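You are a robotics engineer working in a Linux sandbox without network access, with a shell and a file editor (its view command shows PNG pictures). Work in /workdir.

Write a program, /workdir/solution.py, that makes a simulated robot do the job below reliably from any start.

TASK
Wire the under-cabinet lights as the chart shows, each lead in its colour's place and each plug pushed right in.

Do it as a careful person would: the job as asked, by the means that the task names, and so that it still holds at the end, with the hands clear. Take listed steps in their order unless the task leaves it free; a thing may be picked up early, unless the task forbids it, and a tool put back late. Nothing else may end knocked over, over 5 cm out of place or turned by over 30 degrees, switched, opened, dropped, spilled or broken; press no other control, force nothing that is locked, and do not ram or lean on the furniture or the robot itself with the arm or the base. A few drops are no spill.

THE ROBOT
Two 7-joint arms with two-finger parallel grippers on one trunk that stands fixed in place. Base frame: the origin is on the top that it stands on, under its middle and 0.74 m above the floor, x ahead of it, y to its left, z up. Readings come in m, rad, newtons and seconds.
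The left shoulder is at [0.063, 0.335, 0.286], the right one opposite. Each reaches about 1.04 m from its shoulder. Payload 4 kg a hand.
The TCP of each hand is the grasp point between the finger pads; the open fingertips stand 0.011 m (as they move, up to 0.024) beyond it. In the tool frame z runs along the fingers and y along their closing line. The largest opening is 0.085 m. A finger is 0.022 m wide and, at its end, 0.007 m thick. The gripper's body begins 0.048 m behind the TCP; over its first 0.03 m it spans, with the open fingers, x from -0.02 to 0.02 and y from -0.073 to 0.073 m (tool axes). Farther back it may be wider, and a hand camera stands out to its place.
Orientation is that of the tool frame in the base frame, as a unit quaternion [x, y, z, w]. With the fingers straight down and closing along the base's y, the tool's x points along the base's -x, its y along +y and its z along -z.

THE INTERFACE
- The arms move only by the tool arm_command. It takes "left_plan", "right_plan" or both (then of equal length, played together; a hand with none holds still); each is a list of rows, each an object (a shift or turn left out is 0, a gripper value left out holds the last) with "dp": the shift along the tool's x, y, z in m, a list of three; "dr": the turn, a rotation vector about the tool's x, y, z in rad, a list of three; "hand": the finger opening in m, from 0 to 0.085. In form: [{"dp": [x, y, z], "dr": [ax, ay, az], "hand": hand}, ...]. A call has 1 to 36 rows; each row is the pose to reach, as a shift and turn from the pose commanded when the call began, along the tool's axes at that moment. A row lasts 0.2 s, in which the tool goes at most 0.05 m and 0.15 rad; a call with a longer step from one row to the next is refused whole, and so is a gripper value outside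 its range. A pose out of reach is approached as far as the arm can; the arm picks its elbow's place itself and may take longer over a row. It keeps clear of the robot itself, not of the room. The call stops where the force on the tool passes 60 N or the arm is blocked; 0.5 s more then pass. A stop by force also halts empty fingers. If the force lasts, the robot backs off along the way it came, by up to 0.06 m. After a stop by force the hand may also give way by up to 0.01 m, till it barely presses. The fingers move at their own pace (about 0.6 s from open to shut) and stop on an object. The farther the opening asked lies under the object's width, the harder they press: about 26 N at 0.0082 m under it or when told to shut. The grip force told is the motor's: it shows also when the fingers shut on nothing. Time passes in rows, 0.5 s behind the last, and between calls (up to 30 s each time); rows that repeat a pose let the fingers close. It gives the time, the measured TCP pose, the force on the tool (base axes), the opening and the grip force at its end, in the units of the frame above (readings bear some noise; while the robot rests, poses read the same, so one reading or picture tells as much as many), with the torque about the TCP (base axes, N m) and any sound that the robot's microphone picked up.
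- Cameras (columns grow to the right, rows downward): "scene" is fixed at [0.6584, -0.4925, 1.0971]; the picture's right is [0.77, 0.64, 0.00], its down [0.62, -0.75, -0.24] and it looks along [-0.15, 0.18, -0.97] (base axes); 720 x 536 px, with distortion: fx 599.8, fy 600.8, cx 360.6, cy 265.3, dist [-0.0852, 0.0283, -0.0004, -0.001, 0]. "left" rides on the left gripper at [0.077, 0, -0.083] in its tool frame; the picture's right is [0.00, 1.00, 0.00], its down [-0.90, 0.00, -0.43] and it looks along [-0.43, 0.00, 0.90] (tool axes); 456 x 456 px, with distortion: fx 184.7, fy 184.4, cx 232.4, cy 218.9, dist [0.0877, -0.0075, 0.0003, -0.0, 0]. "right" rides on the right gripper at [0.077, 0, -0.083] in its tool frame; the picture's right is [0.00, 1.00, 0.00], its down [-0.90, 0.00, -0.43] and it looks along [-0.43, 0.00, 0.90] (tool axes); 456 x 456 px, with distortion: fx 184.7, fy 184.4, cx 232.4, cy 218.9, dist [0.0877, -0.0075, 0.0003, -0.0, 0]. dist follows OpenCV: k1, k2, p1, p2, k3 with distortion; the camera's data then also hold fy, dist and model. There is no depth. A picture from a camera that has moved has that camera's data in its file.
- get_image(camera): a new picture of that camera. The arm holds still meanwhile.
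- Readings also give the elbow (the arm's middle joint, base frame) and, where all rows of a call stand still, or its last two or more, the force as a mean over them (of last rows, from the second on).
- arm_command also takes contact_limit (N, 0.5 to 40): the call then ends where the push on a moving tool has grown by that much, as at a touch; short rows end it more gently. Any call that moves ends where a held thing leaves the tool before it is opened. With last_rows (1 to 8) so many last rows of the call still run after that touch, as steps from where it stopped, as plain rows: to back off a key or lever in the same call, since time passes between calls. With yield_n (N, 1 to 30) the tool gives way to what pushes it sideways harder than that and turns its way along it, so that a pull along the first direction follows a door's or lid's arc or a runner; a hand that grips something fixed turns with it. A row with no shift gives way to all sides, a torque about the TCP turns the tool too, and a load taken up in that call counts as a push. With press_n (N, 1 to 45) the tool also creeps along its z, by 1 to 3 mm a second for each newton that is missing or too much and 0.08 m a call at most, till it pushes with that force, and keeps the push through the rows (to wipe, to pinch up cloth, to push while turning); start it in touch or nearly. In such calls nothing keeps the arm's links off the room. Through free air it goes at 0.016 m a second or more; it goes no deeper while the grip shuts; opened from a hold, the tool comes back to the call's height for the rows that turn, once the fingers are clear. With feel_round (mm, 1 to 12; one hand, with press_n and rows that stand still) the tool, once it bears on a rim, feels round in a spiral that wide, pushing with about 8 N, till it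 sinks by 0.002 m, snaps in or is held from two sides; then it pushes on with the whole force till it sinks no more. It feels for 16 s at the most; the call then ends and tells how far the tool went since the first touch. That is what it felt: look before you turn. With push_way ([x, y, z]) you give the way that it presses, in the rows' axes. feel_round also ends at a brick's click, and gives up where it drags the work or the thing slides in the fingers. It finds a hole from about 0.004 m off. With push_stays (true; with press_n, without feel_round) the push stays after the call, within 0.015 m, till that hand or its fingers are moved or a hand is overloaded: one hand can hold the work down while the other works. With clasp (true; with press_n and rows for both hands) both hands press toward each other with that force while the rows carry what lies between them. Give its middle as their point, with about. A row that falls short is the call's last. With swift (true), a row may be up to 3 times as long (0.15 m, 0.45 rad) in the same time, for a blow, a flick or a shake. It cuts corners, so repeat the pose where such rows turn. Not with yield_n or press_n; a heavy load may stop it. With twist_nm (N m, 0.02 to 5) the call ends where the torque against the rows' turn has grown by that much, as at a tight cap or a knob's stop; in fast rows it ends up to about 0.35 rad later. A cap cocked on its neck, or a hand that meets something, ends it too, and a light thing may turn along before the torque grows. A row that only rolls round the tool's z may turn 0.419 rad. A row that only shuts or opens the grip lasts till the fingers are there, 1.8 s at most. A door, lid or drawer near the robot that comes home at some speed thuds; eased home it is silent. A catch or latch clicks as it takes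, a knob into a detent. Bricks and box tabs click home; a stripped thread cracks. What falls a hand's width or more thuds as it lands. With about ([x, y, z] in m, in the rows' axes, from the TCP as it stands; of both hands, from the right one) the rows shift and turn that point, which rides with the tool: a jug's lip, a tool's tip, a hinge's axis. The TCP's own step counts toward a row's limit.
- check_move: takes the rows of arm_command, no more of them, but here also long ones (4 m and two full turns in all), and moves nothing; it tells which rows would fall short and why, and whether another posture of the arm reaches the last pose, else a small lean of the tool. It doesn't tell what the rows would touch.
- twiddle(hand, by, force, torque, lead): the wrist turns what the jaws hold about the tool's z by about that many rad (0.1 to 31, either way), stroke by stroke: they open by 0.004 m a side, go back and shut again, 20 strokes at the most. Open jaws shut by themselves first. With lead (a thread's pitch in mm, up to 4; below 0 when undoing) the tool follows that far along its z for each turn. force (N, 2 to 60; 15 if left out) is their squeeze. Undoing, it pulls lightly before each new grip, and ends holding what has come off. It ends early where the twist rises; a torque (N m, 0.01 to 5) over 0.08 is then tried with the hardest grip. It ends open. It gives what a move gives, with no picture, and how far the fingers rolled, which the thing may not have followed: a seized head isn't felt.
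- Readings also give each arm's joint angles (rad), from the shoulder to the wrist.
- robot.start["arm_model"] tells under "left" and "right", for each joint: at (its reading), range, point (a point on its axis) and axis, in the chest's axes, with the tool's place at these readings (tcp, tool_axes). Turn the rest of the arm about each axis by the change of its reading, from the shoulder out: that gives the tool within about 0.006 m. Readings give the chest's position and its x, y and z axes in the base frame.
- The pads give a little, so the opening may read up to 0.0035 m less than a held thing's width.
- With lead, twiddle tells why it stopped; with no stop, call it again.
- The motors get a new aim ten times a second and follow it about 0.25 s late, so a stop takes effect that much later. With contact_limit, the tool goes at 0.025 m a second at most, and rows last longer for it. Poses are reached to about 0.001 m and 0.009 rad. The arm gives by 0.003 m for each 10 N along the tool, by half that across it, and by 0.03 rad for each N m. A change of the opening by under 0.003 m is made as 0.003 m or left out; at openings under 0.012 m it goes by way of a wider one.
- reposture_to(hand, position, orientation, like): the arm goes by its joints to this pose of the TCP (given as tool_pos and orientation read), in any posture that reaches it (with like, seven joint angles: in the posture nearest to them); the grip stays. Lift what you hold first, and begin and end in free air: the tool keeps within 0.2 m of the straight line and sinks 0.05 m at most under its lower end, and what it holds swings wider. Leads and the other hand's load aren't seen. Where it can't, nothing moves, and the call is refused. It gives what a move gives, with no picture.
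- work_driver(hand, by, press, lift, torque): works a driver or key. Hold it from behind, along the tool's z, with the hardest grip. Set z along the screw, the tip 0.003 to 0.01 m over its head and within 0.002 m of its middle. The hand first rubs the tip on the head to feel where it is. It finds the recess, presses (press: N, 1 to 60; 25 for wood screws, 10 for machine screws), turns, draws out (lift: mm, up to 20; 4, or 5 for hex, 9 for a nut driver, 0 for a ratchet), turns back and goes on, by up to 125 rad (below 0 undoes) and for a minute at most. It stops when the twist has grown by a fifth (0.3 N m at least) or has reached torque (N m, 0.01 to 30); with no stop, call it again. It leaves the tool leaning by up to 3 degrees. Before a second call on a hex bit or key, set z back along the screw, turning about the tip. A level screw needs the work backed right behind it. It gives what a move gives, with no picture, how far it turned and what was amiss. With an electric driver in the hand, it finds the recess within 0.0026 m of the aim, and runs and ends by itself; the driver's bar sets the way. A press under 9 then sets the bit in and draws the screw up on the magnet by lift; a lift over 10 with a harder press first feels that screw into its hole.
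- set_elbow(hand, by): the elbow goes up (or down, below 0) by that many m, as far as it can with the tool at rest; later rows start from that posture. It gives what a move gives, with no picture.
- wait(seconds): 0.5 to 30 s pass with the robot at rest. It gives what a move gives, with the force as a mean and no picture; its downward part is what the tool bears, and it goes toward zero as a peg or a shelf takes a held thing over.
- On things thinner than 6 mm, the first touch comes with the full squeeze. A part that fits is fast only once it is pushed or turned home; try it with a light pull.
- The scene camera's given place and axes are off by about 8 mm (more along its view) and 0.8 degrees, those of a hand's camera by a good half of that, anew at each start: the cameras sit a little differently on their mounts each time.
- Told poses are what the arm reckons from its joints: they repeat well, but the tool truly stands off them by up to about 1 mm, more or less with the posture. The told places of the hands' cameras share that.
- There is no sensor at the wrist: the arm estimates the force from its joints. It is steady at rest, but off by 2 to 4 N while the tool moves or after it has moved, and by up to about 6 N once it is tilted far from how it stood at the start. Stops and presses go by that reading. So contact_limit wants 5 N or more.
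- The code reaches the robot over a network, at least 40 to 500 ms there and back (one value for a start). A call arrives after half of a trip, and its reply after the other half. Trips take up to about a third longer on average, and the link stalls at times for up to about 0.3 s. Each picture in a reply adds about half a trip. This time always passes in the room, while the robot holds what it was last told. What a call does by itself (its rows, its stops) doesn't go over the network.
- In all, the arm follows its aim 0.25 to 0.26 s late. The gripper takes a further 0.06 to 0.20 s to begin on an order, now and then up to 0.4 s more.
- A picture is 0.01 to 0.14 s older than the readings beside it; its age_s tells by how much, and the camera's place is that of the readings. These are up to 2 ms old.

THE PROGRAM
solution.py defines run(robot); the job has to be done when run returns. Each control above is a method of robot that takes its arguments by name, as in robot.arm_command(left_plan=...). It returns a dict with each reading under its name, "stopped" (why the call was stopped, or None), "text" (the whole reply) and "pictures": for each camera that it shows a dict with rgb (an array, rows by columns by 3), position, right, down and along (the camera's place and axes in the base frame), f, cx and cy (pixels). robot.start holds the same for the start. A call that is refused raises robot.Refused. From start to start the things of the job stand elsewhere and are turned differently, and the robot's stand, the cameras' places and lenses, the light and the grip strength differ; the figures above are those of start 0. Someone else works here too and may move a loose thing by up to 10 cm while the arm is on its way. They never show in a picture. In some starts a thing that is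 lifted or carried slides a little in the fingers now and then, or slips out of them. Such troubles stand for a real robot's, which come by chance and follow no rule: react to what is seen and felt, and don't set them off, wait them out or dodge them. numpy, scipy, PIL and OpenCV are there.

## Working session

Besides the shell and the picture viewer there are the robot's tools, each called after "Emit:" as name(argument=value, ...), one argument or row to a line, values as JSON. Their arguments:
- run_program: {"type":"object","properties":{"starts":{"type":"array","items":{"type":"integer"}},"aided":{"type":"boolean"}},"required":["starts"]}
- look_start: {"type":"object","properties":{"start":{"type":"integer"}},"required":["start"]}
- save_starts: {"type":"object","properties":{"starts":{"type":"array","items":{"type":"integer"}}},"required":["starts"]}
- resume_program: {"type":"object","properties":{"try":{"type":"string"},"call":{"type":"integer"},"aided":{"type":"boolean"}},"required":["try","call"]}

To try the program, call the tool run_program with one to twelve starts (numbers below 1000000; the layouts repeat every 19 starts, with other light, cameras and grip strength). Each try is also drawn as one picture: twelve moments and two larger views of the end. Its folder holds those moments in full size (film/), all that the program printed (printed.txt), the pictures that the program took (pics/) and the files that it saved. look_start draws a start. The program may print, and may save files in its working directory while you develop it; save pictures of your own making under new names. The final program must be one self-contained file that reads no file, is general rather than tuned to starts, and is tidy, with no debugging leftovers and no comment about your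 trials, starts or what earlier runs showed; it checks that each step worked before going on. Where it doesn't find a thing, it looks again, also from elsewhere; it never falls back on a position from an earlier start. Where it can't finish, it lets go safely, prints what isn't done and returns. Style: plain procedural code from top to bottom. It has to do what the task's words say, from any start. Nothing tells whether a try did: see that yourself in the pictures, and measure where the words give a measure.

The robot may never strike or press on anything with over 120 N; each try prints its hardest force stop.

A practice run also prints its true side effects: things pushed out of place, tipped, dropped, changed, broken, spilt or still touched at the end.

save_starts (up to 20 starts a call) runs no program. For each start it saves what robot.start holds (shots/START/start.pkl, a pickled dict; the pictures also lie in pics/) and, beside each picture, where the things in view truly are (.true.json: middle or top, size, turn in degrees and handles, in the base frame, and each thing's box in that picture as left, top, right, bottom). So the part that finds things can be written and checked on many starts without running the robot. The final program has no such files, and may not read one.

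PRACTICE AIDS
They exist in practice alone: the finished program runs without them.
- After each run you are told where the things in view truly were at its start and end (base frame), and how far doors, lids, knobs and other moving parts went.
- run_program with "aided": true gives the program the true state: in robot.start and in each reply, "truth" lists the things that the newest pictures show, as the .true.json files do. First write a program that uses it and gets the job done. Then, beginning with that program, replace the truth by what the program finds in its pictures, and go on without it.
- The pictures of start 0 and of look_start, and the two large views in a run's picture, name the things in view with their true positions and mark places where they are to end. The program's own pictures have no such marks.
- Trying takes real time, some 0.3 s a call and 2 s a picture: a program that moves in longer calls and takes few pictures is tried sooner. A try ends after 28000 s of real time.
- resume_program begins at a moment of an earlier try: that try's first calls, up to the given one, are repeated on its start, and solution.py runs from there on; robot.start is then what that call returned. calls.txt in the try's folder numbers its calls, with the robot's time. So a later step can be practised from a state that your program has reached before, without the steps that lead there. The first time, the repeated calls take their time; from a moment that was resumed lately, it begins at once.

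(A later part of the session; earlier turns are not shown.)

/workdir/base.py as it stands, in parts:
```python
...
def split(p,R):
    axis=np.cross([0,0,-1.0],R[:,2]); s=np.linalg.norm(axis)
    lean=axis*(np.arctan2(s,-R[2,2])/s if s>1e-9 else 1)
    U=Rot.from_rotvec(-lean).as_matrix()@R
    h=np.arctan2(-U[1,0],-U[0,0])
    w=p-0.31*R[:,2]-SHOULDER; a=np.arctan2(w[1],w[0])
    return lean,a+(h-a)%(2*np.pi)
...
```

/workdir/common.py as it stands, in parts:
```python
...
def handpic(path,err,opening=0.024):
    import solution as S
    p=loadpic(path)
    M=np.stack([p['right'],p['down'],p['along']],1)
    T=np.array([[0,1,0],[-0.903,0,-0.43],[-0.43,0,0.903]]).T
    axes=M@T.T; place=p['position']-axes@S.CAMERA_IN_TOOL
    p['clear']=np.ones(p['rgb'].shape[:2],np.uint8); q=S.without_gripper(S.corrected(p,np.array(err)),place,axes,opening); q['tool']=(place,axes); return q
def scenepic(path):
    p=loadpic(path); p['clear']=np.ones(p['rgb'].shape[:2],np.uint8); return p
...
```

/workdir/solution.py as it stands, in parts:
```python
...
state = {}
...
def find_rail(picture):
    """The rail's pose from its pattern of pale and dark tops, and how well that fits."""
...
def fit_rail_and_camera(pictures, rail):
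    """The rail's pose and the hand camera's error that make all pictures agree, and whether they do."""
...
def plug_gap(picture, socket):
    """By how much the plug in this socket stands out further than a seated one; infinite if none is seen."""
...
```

View /workdir/v/a.png

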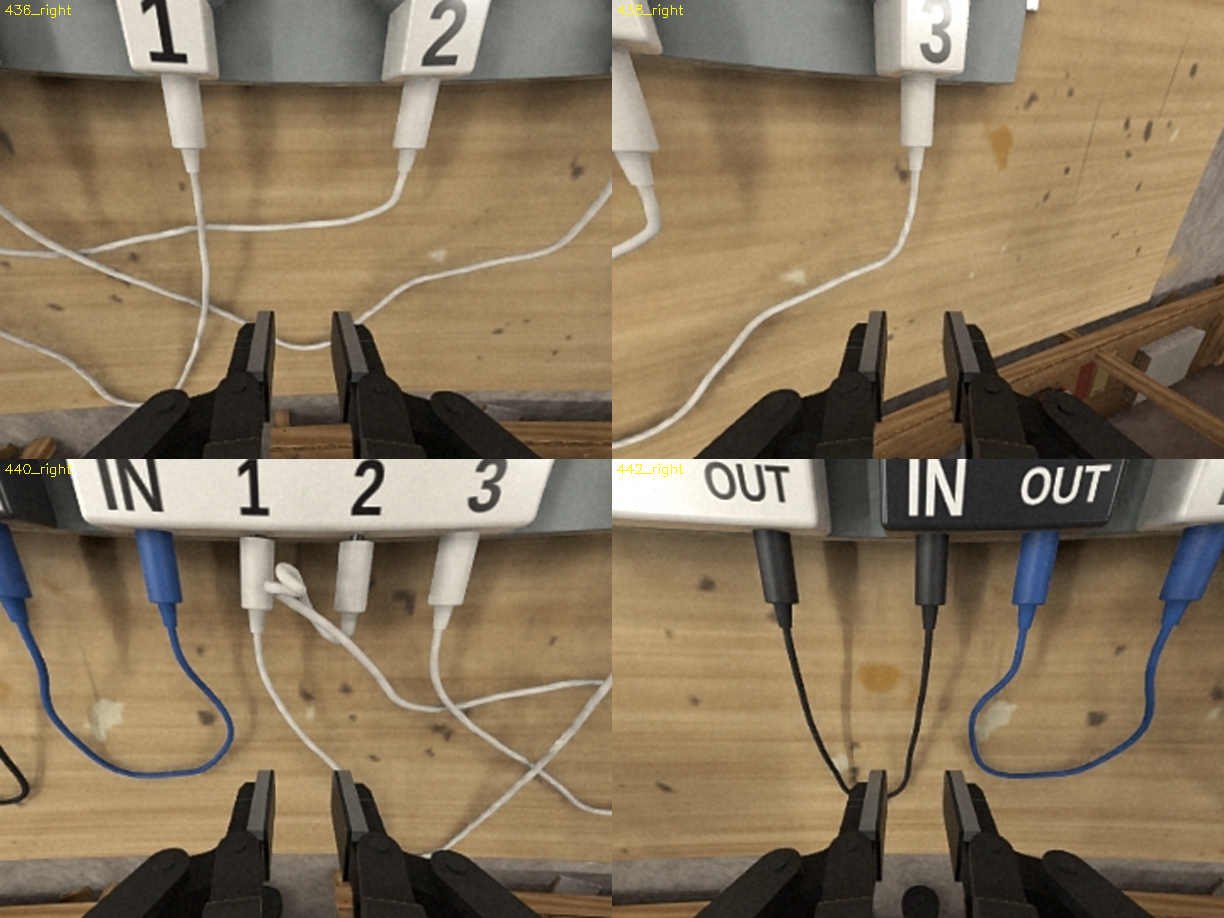

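```bash
cd /workdir && cp solution.py final_v7.py && cat > recal.py <<'EOF'
from common import *
import solution as S, sys
def recal(d):
    f=sorted((f for f in glob.glob(d+'/pics/*right.png') if '/000_' not in f),key=lambda f:int(f.split('/')[-1].split('_')[0]))
    rail,_=S.find_rail(scenepic(sorted(glob.glob(d+'/pics/*scene.png'))[-1]))
    rail,err,good=S.fit_rail_and_camera([handpic(x,np.zeros(6)) for x in f[:7]],rail)
    S.state.update({'rail':rail,'camera error':err}); return f,rail,err,good
def gaps(f,err):
    out={}
    for x,(a,b) in zip(f[-4:],((7,8),(9,9),(3,6),(0,2))):
        p=handpic(x,err); out.update({n:round(S.plug_gap(p,n)*1000,1) for n in list(S.SOCKETS)[a:b+1]})
    return [float(out[n]) for n in S.SOCKETS]
if __name__=='__main__':
    for d in sorted(glob.glob(f'runs/{int(sys.argv[1]):03d}_*')):
        f,rail,err,good=recal(d); print(d[-3:],good,gaps(f,err))
        if len(sys.argv)>2 and d.endswith(sys.argv[2]): print(rail.tolist(),err.tolist())
EOF
python3 recal.py 30 207
```

```text
200 True [-1.4, -1.0, -1.1, -1.2, -1.6, -1.7, -1.5, -1.3, -1.1, -0.9]
201 True [-0.5, -0.6, -0.5, -0.2, -0.7, -0.8, -0.8, -0.5, -0.7, -0.8]
202 True [-0.4, -0.9, -0.4, -0.1, -1.3, -1.1, -1.2, -1.4, -1.6, -1.3]
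203 True [1.0, -0.5, -0.3, -0.4, -0.7, -0.9, -0.4, -0.7, -0.5, -0.5]
204 True [-1.4, -1.4, -1.0, -0.5, -1.5, -0.3, -1.3, -0.9, -1.0, -1.0]
205 True [-1.1, -1.6, -0.9, -1.1, -1.6, -1.7, -1.5, -1.5, -1.4, -2.0]
206 True [-1.3, -1.3, -0.8, -0.8, -1.2, -0.6, -0.6, -1.3, -1.2, -1.0]
207 True [-0.3, -0.5, -0.0, -1.0, 0.2, -3.0, -0.9, -1.4, -1.1, -1.1]
[0.32763908847485057, -0.18356668095794065, -0.0006283113437778589] [-0.004996258528256251, -0.0022805931409006237, -0.006389911250207014, -0.0016446597365928073, 0.0032340149550070113, -0.0024106083305617345]
208 True [-1.1, -1.4, -1.0, -0.6, -1.3, -1.1, -1.0, -1.1, -1.0, -0.6]
209 True [-0.8, -0.9, -0.4, -0.6, -1.1, -1.2, -1.0, -1.4, -1.5, -0.9]
210 True [-0.5, -1.1, -0.4, -0.5, -1.5, -1.2, -0.9, -1.3, -1.3, -1.3]
211 True [0.3, -1.1, -0.5, -0.6, -1.5, -1.6, -1.8, -2.1, -2.1, -1.8]
```

```bash
cd /workdir && md5sum solution.py final_v7.py && wc -l solution.py && ls && cat resume_state.py && cat exp8.py && cat dbg.py
```

```text
e2af6d5b6e4a2adc66c2dfc4aff3e9b8  solution.py
e2af6d5b6e4a2adc66c2dfc4aff3e9b8  final_v7.py
1352 solution.py
ba.py
base.py
build.sh
cal0.pkl
cal7.pkl
common.py
dbg.py
e1.py
ed.py
exp1.py
exp2.py
exp3.py
exp4.py
exp5.py
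exp6.py
exp7.py
exp8.py
final_v7.py
mkresume.py
pics
recal.py
resume_state.py
runs
shots
smoke.py
solution.py
src
src_v1
src_v2
src_v3
src_v4
src_v5
src_v6
src_v7
start0
t_1.py
t_aim.py
t_b.py
t_cal.py
t_cal2.py
t_ch.py
t_cr.py
t_cr2.py
t_cr3.py
t_cross.py
t_cross2.py
t_det.py
t_doubt.py
t_f.py
t_final.py
t_final2.py
t_final3.py
t_final4.py
t_g.py
t_l.py
t_lay.py
t_margin.py
t_mos.py
t_p.py
t_pull.py
t_push.py
t_r.py
t_reg.py
t_s.py
t_seq.py
t_sheet.py
t_st.py
t_tr.py
t_w2.py
t_w3.py
t_x.py
v


def resume(robot):
    state.update(reply=robot.start, aim={}, seated={'light 3', 'splitter IN', 'dimmer OUT'} or set(), doubtful=set(), pops=0, pinched=[], mix_ups=0, rail=np.array([0.2788540252851212, -0.18623604430756077, 0.000841883362992942]))
    state["camera error"] = np.array([-0.0001728674666731808, -7.921568466752536e-05, -0.013349948687219839, -0.011149245461027036, 0.004357203081914454, 0.00932250166283912])
def held(robot, label):
    r = robot.get_image(camera="right"); place, axes = pose()
    for t in r.get("truth") or []:
        if "plug" in t["name"] and np.linalg.norm(np.array(t["centre"]) - place) < 0.04:
            print(label, "in tool", np.round(axes.T @ (np.array(t["centre"]) - place) * 1000, 1), t["centre"], "tilt", t["tilt"], "yaw", t["yaw"])
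def say(label):
    r = state["reply"]; x, y = rail_coordinates(state["rail"], pose()[0])
    print(label, np.round([x * 1000, y * 1000, pose()[0][2] * 1000], 1), r["right_wrist_force"], r["right_moment"], r["right_opening"], r.get("heard"), (r["stopped"] or "")[:60])


FALSE = [("white", "splitter 2", "light 3"), ("white", "splitter 3", "light 2")]
def _run(robot):
    resume(robot)
    true = list(CHART)
    CHART[1:3] = FALSE
    for line in FALSE: wire(robot, *line)
    CHART[:] = true
    _step("/"); _p("TRUE CHART")
    for _ in range(5):
        for line in CHART[:4]: wire(robot, *line)
        check_sockets(robot)
        if len(state["seated"]) == 8: break
    withdraw(robot)
    print(len(state["seated"]))


# ======== development logging (not part of the final program)
import time as _time, sys as _sys
import os as _os
_log = None if _os.environ.get("OFFLINE") else open("log.txt", "w")
_n = {"call": 0, "view": 0}
def _p(*a):
    if _log: print(*a, file=_log, flush=True)
def _r(x, k=1000): return np.round(np.asarray(x, float) * k, 1).tolist()
class _Robot:
    def __init__(self, robot): self._r = robot
    def __getattr__(self, name):
        f = getattr(self._r, name)
        if not callable(f) or name == "Refused": return f
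        def g(**kw):
            r = f(**kw); _n["call"] += 1
            if r.get("t", 0) > 1500: raise RuntimeError("time cap")
            if r.get("truth"): _n["truth"] = r["truth"]
            if name != "get_image":
                extra = [l for l in r["text"].split("\n") if l and not l.startswith(("t:", "left_", "right_", "chest", "truth", "right joints", "left joints"))]
                fr = _sys._getframe(1)
                while fr.f_code.co_name in ("command", "move", "set_fingers", "listen") or fr.f_code.co_name.startswith("_"): fr = fr.f_back
                _p(f"  #{_n['call']} t={r['t']:.0f} {fr.f_code.co_name}", _r(r["right_tool_pos"]), "F", r["right_wrist_force"], "o", r["right_opening"], r["right_grip_force"], "q3", r["right_joint angles"][2], *[e[:90] for e in extra])
            return r
        return g
def _mosaic(view, k=1):
    G = plane(np.r_[view["origin"], LEAD_PLANE], [1, 0, 0], [0, 1, 0], (view["seen"].shape[0] * k, view["seen"].shape[1] * k), CELL / k)
    P = view["pictures"]; C = [sample(p, G) for p in P]
    d = np.stack([np.linalg.norm(G - p["position"], axis=2) + 10 * ~c[1] for p, c in zip(P, C)])
    M = np.take_along_axis(np.stack([c[0] for c in C]), d.argmin(0)[None, ..., None], 0)[0]
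    return np.ascontiguousarray((M * 150 / np.median(M[..., 1])).clip(0, 255).astype(np.uint8)[::-1])
def _px(view, p, k=1):
    c = (np.asarray(p)[:2] - view["origin"]) / CELL
    return int(round(c[0] * k)), int(round(view["seen"].shape[0] * k - 1 - c[1] * k))
def _arrow(im, view, p, k=1, col=(255, 0, 255)):
    a = level(p["heading"])[:2]
    cv2.arrowedLine(im, _px(view, p["centre"] - 0.023 * a, k), _px(view, p["centre"] + 0.023 * a, k), col, 1, cv2.LINE_AA, tipLength=0.2)
def _save(name, im, text):
    _n["view"] += 1
    cv2.putText(im, f"#{_n['call']} " + text, (3, im.shape[0] - 5), 0, 0.4, (255, 255, 0), 1)
    cv2.imwrite(f"v{_n['view']:02d}_{name}.jpg", im[..., ::-1], [1, 92])
def _keep(view):
    import pickle
    pics = [{k: (cv2.imencode(".png", v)[1] if k in ("rgb", "clear") else v) for k, v in p.items()} for p in view["pictures"]]
    pickle.dump((pics, view["origin"], view["seen"].shape, {k: v for k, v in state.items() if k not in ("reply", "view")}, _n["call"]), open(f"v{_n['view']:02d}.pkl", "wb"))
def _wrap(name):
    def deco(after):
        f = globals().get(name)
        if f is None or not _log: return
        def _g(*a, **kw):
            t = _time.process_time(); out = f(*a, **kw); after(out, _time.process_time() - t, *a, **kw); return out
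        globals()[name] = _g
    return deco
@_wrap("measure_rail")
def _a(out, dt, *a): _p("CAL", out[0].round(5).tolist(), out[1].round(5).tolist(), out[2])
def _step(c): _n["s"] = _n.get("s", "") + c
@_wrap("crossed_lines")
def _a(out, dt, view, colour): _p("CROSSED", out); _step("M" * len(out))
@_wrap("find_links")
def _a(out, dt, view, colour, sockets):
    im = _mosaic(view); links, plugs = out; count = open_lines(colour)[0]
    count += (len(sockets) - len(open_lines(colour)[1])) // 2; leads = best_set(links, count)[1]
    for p in plugs:
        if not any(same_body(p, o) for l in leads for o in l[1:]):
            _arrow(im, view, p, 1, (0, 255, 0))
            if "socket" in p:
                for q in p["cable"][::2]: cv2.circle(im, _px(view, q), 0, (0, 255, 0), 1)
    for cost, a, b in leads:
        for q in a["cable"][::2]: cv2.circle(im, _px(view, q), 0, (255, 0, 0), 1)
        _arrow(im, view, a); _arrow(im, view, b)
    text = f"{colour} {count} {sockets} " + " ".join(f"{l[0]:.0f}({l[1]['score']:.2f},{l[2]['score']:.2f})" for l in leads)
    _save("survey", im, text); _keep(view); _p("LEADS", _n["view"], text, f"{dt:.1f}s")
@_wrap("look_closely")
def _a(out, dt, robot, plug, flip):
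    fit, view = out; im = _mosaic(view, 2)
    _arrow(im, view, plug, 2, (0, 255, 255))
    if fit: _arrow(im, view, fit, 2)
    text = f"{fit['score']:.2f} c{plan_grip(view, fit)[0]:.0f}/{plan_grip(state['view'], plug)[0]:.0f} {_r(plan_grip(view, fit)[1:])}" if fit else "gone"
    _save("close", im, text); _keep(view)
    if not fit: _step("g")
    _p("CLOSE", _n["view"], text, _r(plug["centre"]), round(np.degrees(plug["heading"])), fit and _r(fit["centre"] - plug["centre"]))
@_wrap("pick_up")
def _a(out, dt, robot, view, plug, socket):
    _p("PICK", socket, out and (np.degrees([out["flip"], out["pitch"], out["roll"]]).round().tolist(), _r(out["offset"]))); _step("" if out else "p")
@_wrap("put_down")
def _a(out, dt, *a): _p("PUTDOWN"); _step("v")
@_wrap("carry")
def _a(out, dt, *a): _step("" if out else "h")
@_wrap("rock_home")
def _a(out, dt, *a): _step("R" if out else "r")
@_wrap("push_in")
def _a(out, dt, robot, hold, socket): _p("PUSH", socket, out, _r(socket_place(state["rail"], socket))); _step("+" if out else "x")
@_wrap("next_move")
def _a(out, dt, *a): _step("" if out[1] else "?")
@_wrap("plan_pull")
def _a(out, dt, view, plug, least):
    centre = plug["centre"]
    _step("c" if least < 0.04 else "f")
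    if out:
        im = _mosaic(view); tip = out[0] + FINGER_END * out[1][:, 2]
        cv2.arrowedLine(im, _px(view, tip), _px(view, tip + out[2]), (255, 0, 0), 1, cv2.LINE_AA); cv2.circle(im, _px(view, centre), 9, (255, 0, 255), 1)
        _save("pull", im, "pull")
    _p("PULL", _n["view"], out and (_r(out[0]), _r(out[2])))
@_wrap("haul_in")
def _a(out, dt, *a): _step("H"); _p("HAUL")
@_wrap("stray_cable")
def _a(out, dt, *a): _step("s" if out else ""); _p("STRAY", out and len(out["cable"]), f"{dt:.1f}s")
@_wrap("look_at_sockets")
def _a(out, dt, robot): _step("|"); _p("SOCKETS", {k: round(float(v) * 1000, 1) for k, v in out.items()}, "seated", len(state["seated"]), "pops", state["pops"], state["doubtful"])
@_wrap("reseat")
def _a(out, dt, robot, socket, gap, only): _step("d" if out else "e"); _p("RESEAT", socket, gap, only, out, socket in state["seated"])
_run = run
def run(robot):
    r = _Robot(robot)
    try:
        _run(r)
        if "view" in state: survey(r, "splitter 2", 0); _save("survey", _mosaic(state["view"]), "last"); _keep(state["view"])
    finally:
        print("STEPS", _n.get("s")); _p("STEPS", _n.get("s"))
```

```bash
cd /workdir && cat src/00_head.py src/10_motion.py src/90_run.py
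```

```text
"""Wire the under-cabinet lights as the chart shows, with the right hand and its camera.

The rail is found and measured first. Then, line by line of the chart, the bench is photographed, a lead is traced
from plug to plug, and each plug is taken and pushed into its socket till it clicks. A plug that lies under something
is drawn free by its cable. At the end each socket is looked at, and what is loose is pushed in again.
"""
import cv2
import numpy as np
from scipy.ndimage import maximum_filter, minimum_filter
from scipy.optimize import least_squares, minimize
from scipy.spatial.transform import Rotation

# The rail, in m from the driver's socket: x along the rail, y into the sockets.
SOCKETS = {
    "driver OUT": 0.0, "dimmer IN": 0.065, "dimmer OUT": 0.109, "splitter IN": 0.172,
    "splitter 1": 0.214, "splitter 2": 0.255, "splitter 3": 0.296,
    "light 1": 0.387, "light 2": 0.487, "light 3": 0.587,
}
SOCKET_Z = 0.031
BOX_TOP = 0.043
PLATE = (-0.127, 0.648, -0.002, 0.088)
BENCH_EDGE = -0.218
SAFE_OUT = 0.178

# What the chart shows, in an order in which wired leads cover little of the loose ones.
CHART = [
    ("blue", "dimmer OUT", "splitter IN"),
    ("white", "splitter 3", "light 3"),
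    ("white", "splitter 2", "light 2"),
    ("white", "splitter 1", "light 1"),
    ("black", "driver OUT", "dimmer IN"),
]

# A plug, in m from the middle of its body.
PLUG_RADIUS = 0.007
BODY_HALF = 0.0137
PLUG_HALF = 0.023
SEATED_OUT = 0.0125
CABLE_RADIUS = 0.002
CABLE_LENGTH = {"black": 0.275, "blue": 0.275, "white": 0.412}

# The robot.
SHOULDER = np.array([0.06, -0.333, 0.286])
WRIST_TO_TCP = 0.31
FINGER_END = 0.024
CAMERA_IN_TOOL = np.array([0.077, 0.0, -0.083])
NARROW = 0.024
HOVER_Z = 0.09
DOWN = np.diag([-1.0, 1.0, -1.0])
UP = np.array([0.0, 0.0, 1.0])

state = {}


def turn(vector):
    return Rotation.from_rotvec(vector).as_matrix()


def unit(vector):
    return np.asarray(vector, float) / np.linalg.norm(vector)


def level(heading):
    """The level unit vector with this heading."""
    return np.array([np.cos(heading), np.sin(heading), 0.0])


def wrap(angle):
    return (angle + np.pi) % (2 * np.pi) - np.pi


# ---------------------------------------------------------------- moving the arms

def pose(side="right"):
    reply = state["reply"]
    return (np.array(reply[side + "_tool_pos"], float),
            Rotation.from_quat(reply[side + "_orientation"]).as_matrix())


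def tool_axes(heading, pitch=0.0, roll=0.0):
    """Fingers down, camera on the far side from the heading; pitch swings the fingers towards the heading."""
    return Rotation.from_euler("ZXY", [heading, roll, -pitch]).as_matrix() @ DOWN


def wrist_from_shoulder(place, axes):
    return place - WRIST_TO_TCP * axes[:, 2] - SHOULDER


def lean_and_spin(place, axes):
    """The tool's lean from upright, and its heading counted within the one turn that the wrist has."""
    axis = np.cross(-UP, axes[:, 2])
    size = np.linalg.norm(axis)
    lean = axis * (np.arctan2(size, -axes[2, 2]) / size if size > 1e-9 else 1.0)
    upright = turn(-lean) @ axes
    wrist = wrist_from_shoulder(place, axes)
    bearing = np.arctan2(wrist[1], wrist[0])
    return lean, bearing + (np.arctan2(-upright[1, 0], -upright[0, 0]) - bearing) % (2 * np.pi)


def strain(place, axes):
    """How far a pose lies outside what the right arm reaches with ease (0 inside), in m."""
    wrist = wrist_from_shoulder(place, axes)
    reach = np.linalg.norm(wrist)
    spin = lean_and_spin(place, axes)[1] - np.arctan2(wrist[1], wrist[0])
    return (max(0.0, reach - 0.70) + max(0.0, 0.275 - np.hypot(wrist[0], wrist[1]))
            + 0.2 * max(0.0, abs(spin - np.pi) - 2.65))


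def listen(reply):
    """Keep the reply, and count the plugs that were heard to pop out."""
    state["reply"] = reply
    state["pops"] += heard("pop")
    return reply


def heard(sound):
    """How often the last reply tells of this sound."""
    return str(state["reply"].get("heard")).count(sound)


def command(robot, rows, side="right", **options):
    return listen(robot.arm_command(**{side + "_plan": rows}, **options))


def move(robot, way, side="right", step=0.045, opening=None, **options):
    """Go through the poses of way; True if the last one was reached.

    Rows count from the arm's aim, which is kept track of, or taken from the readings where they disagree with it."""
    start = state["aim"].get(side) or pose(side)
    poses = []
    for (p0, a0), (p1, a1) in zip([start] + way, way):
        (lean0, spin0), (lean1, spin1) = lean_and_spin(p0, a0), lean_and_spin(p1, a1)
        spin = spin1 - spin0 if side == "right" else wrap(spin1 - spin0)
        count = max(np.linalg.norm(p1 - p0) / step, np.hypot(np.linalg.norm(lean1 - lean0), spin) / 0.135, 1)
        count = int(np.ceil(count))
        for share in np.arange(1, count + 1) / count:
            poses.append((p0 + share * (p1 - p0),
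                          turn(lean0 + share * (lean1 - lean0)) @ turn(UP * (spin0 + share * spin)) @ DOWN))
    for first in range(0, len(poses), 20):
        part = poses[first:first + 20]
        rows = [{"dp": (start[1].T @ (p - start[0])).tolist(),
                 "dr": Rotation.from_matrix(start[1].T @ a).as_rotvec().tolist()} for p, a in part]
        if opening is not None:
            rows[0]["hand"] = opening
        reply = command(robot, rows, side, **options)
        start = state["aim"][side] = part[-1]
        miss = np.linalg.norm(pose(side)[0] - start[0])
        if reply["stopped"] or miss > 0.006:
            state["aim"][side] = None
            return False
    if miss > 0.0018 and start[0][2] > FINGER_END + 0.016:
        state["aim"][side] = None
    return True


def set_fingers(robot, opening):
    return command(robot, [{"hand": opening}])["right_opening"]


def park_left_hand(robot):
    """Up from over the chart, then back and aside."""
    place, axes = pose("left")
    raised = np.array([min(place[0], 0.48), place[1], 0.37])
    move(robot, [(raised, axes)], "left")
    move(robot, [(np.array([0.36, 0.25, 0.39]), axes)], "left")


def ready_right_hand(robot):
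    """Into the posture from which the wrist can turn to every plug."""
    orientation = Rotation.from_matrix(tool_axes(np.pi / 2)).as_quat().tolist()
    listen(robot.reposture_to(hand="right", position=[0.45, -0.50, 0.32], orientation=orientation,
                              like=[-0.4, 0.3, 0.0, 1.5, 0.0, 1.35, -1.15]))
    state["aim"]["right"] = None


def raise_elbow(robot):
    """Bring the elbow back up where it has drifted to one side."""
    if abs(state["reply"]["right_joint angles"][2]) > 0.4:
        listen(robot.set_elbow(hand="right", by=0.15))


def camera_pose(target, eye, axes):
    """The tool's pose with its camera at eye, swung round target as far as the arm's reach needs."""
    options = []
    for roll in np.radians(np.arange(-45, 46, 3)):
        swing = turn([0.0, -roll, 0.0])
        place = target + swing @ (eye - target - axes @ CAMERA_IN_TOOL)
        place[2] = max(place[2], HOVER_Z)
        options.append((strain(place, swing @ axes) + 0.01 * abs(roll), place, swing @ axes))
    return min(options, key=lambda option: option[0])[1:]


# ---------------------------------------------------------------- the job

def survey(robot, anchor, again):
    """A plan of the bench in front of the rail, with one picture right over the socket anchor; or from elsewhere."""
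    rail = state["rail"]
    aside, out, height = ((0.0, 0.095, 0.26), (0.07, 0.08, 0.30), (-0.06, 0.125, 0.27))[again % 3]
    stations = SOCKETS[anchor] + aside + 0.85 * height * np.arange(-4, 5)
    stations = np.unique(np.clip([x for x in stations if -0.12 < x < 0.74], -0.02, 0.64))
    if pose()[0][0] > on_rail(rail, 0.3, 0, 0)[0]:
        stations = stations[::-1]
    pictures = []
    for x in stations:
        target = on_rail(rail, x, -out, 0.0)
        move(robot, [camera_pose(target, target + height * UP, tool_axes(rail[2] - np.pi / 2))], opening=NARROW)
        if len(pictures) == 1:
            raise_elbow(robot)
        pictures.append(bench_picture(robot))
    state["view"] = plan_view(pictures, rail[:2] + [-0.22, -0.26], rail[:2] + [0.78, 0.02])
    return state["view"]


def first_move(lead, left_socket, right_socket):
    """The plug to start with and its socket, such that the loop opens and the other plug stays on the bench."""
    _, left, right = lead
    ahead = level(left["heading"]) + level(right["heading"])
    if np.cross(ahead, np.r_[left["centre"] - right["centre"], 0.0])[2] < 0:
        left, right = right, left
    return (left, left_socket) if ahead[0] > 0 and left["colour"] != "white" else (right, right_socket)


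def trouble(view, plug, socket):
    """How far the plug has to go and how crowded it lies."""
    way = (plug["centre"] - socket_place(state["rail"], socket)[:2]) * [1, 2]
    return np.linalg.norm(way) + 0.0003 * min(plan_grip(view, plug)[0], 200)


def open_lines(colour):
    """How many lines of this colour are still to be wired, and those of their sockets that have a plug."""
    lines = [names for shade, *names in CHART if shade == colour and not set(names) <= state["seated"]]
    return len(lines), [name for names in lines for name in names if name in state["seated"]]


def next_move(view, colour, left_socket, right_socket, misses):
    """The plug to take next for this line of the chart and its socket.

    Where it isn't found: the end of the lead from which a cable runs to it, if there is one, and None."""
    count, in_use = open_lines(colour)
    links, plugs = find_links(view, colour, in_use)
    leads = best_set([link for link in links if len(sockets_of(link)) < 2], count)[1]
    sure = [lead for lead in leads if lead[0] < (35 if len(leads) == count else 18)]
    spare = [plug for plug in plugs if "socket" not in plug and len(plug["cable"]) > 10
             and not any(same_body(plug, other) for lead in sure for other in lead[1:])]
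    for seated, socket in ((left_socket, right_socket), (right_socket, left_socket)):
        if seated in state["seated"]:
            found = [lead[2] for lead in sure if lead[1].get("socket") == seated]
            if len(sure) == count - 1:
                found += [lead[2] for lead in leads if lead[1].get("socket") == seated and lead[2]["score"] > 0.65]
                found += spare
            if found:
                return found[0], socket
            return next(plug for plug in plugs if plug.get("socket") == seated), None
    moves = [first_move(lead, left_socket, right_socket) for lead in sure if "socket" not in lead[1]]
    if moves:
        return min(moves, key=lambda move: trouble(view, *move))
    if not spare:
        return stray_cable(view, colour), None
    plug = max(spare, key=lambda plug: len(plug["cable"]))
    alone = len(in_use) == len(sure) and (misses > 2 or hangs(plug))
    return plug, right_socket if alone else None


def crossed_lines(view, colour):
    """The wired lines of this colour that have plugs of two leads, if that explains the cables plainly better."""
    count, in_use = open_lines(colour)
    lines = [names for shade, *names in CHART if shade == colour and set(names) <= state["seated"]]
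    sockets = sum(lines, [])
    links, _ = find_links(view, colour, sockets + in_use)
    joined = [best_set([link for link in links if sockets_of(link) == set(names)], 1)[0] for names in lines]
    loose = best_set([link for link in links if not sockets_of(link) & set(sockets)], count)[0]
    cost, leads = best_set(links, count + len(lines))
    if max(joined) < 16 or sum(joined) + loose < cost + 5:
        return []
    return [names for names in lines if set(names) not in map(sockets_of, leads)]


def check_leads(robot, colour, anchor):
    """Where there are several leads of a colour, see that they were not mixed up; draw out the plugs that were."""
    if [line[0] for line in CHART].count(colour) == 1 or state["mix_ups"] > 2:
        return
    crossed = crossed_lines(survey(robot, anchor, 0), colour)
    if len(crossed) > 1:
        crossed = crossed_lines(survey(robot, anchor, 1), colour)
    state["mix_ups"] += bool(crossed)
    for socket in sum(crossed, [])[:-1]:
        unplug(robot, socket)


def wire(robot, colour, left_socket, right_socket):
    """Join two sockets by a lead of this colour, one plug after the other, looking anew after each step."""
    misses, pulls, regrips, failed_at = 0, 0, 0, np.full(2, np.inf)
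    for step in range(16):
        if state["pops"] or state["doubtful"]:
            check_sockets(robot)
        if {left_socket, right_socket} <= state["seated"] and step > 0:
            check_leads(robot, colour, left_socket)
        if {left_socket, right_socket} <= state["seated"] or misses > 4:
            return
        view = survey(robot, left_socket if left_socket in state["seated"] else right_socket, misses)
        plug, socket = next_move(view, colour, left_socket, right_socket, misses)
        if socket is None:
            if misses > 0 and plug is not None:
                fetch_end(robot, view, plug, misses - 1)
            misses += 1
            continue
        stuck = np.linalg.norm(plug["centre"] - failed_at) < 0.01
        fit, close_view = (None, None) if stuck else look_closely(robot, plug, plan_hold(plug, socket)["flip"])
        if stuck or (fit and plan_grip(close_view, fit)[0] > CROWDED * (1 + pulls ** 2)):
            pull_cable(robot, view, plug, 0.025)
            pulls, failed_at = pulls + 1, np.full(2, np.inf)
            continue
        hold = pick_up(robot, close_view, fit, socket) if fit else None
        if hold is None:
            failed_at = plug["centre"]
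        elif hold["offset"][2] > FIRM_DEPTH and regrips < 2:
            put_down(robot, hold, fit["centre"])
            regrips, failed_at = regrips + 1, np.full(2, np.inf)
        else:
            plug_in(robot, hold, socket)
            misses, pulls, regrips, failed_at, state["pinched"] = 0, 0, 0, np.full(2, np.inf), []


def withdraw(robot):
    """Set down what may still be in the hand, and take the hand up and away from the work."""
    state["aim"]["right"] = None
    place, axes = pose()
    if holds_plug():
        move(robot, [(np.r_[place[:2], FINGER_END + 0.004], axes)], step=0.005, contact_limit=8)
        let_go(robot)
        place, axes = pose()
    move(robot, [(np.r_[place[:2], max(place[2], 0.22)], axes)], opening=NARROW)


def run(robot):
    state.update(reply=robot.start, aim={}, seated=set(), doubtful=set(), pops=0, pinched=[], mix_ups=0)
    try:
        park_left_hand(robot)
        ready_right_hand(robot)
        if locate_rail(robot):
            for _ in range(5):
                for line in CHART:
                    wire(robot, *line)
                check_sockets(robot)
                if len(state["seated"]) == len(SOCKETS) and not state["pops"]:
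                    break
        else:
            print("The rail with the sockets was not found.")
    except robot.Refused as refusal:
        print("A move was refused:", refusal)
    withdraw(robot)
    for colour, *names in CHART:
        if not set(names) <= state["seated"]:
            print(f"Not done: the {colour} lead from {names[0]} to {names[1]}.")
```

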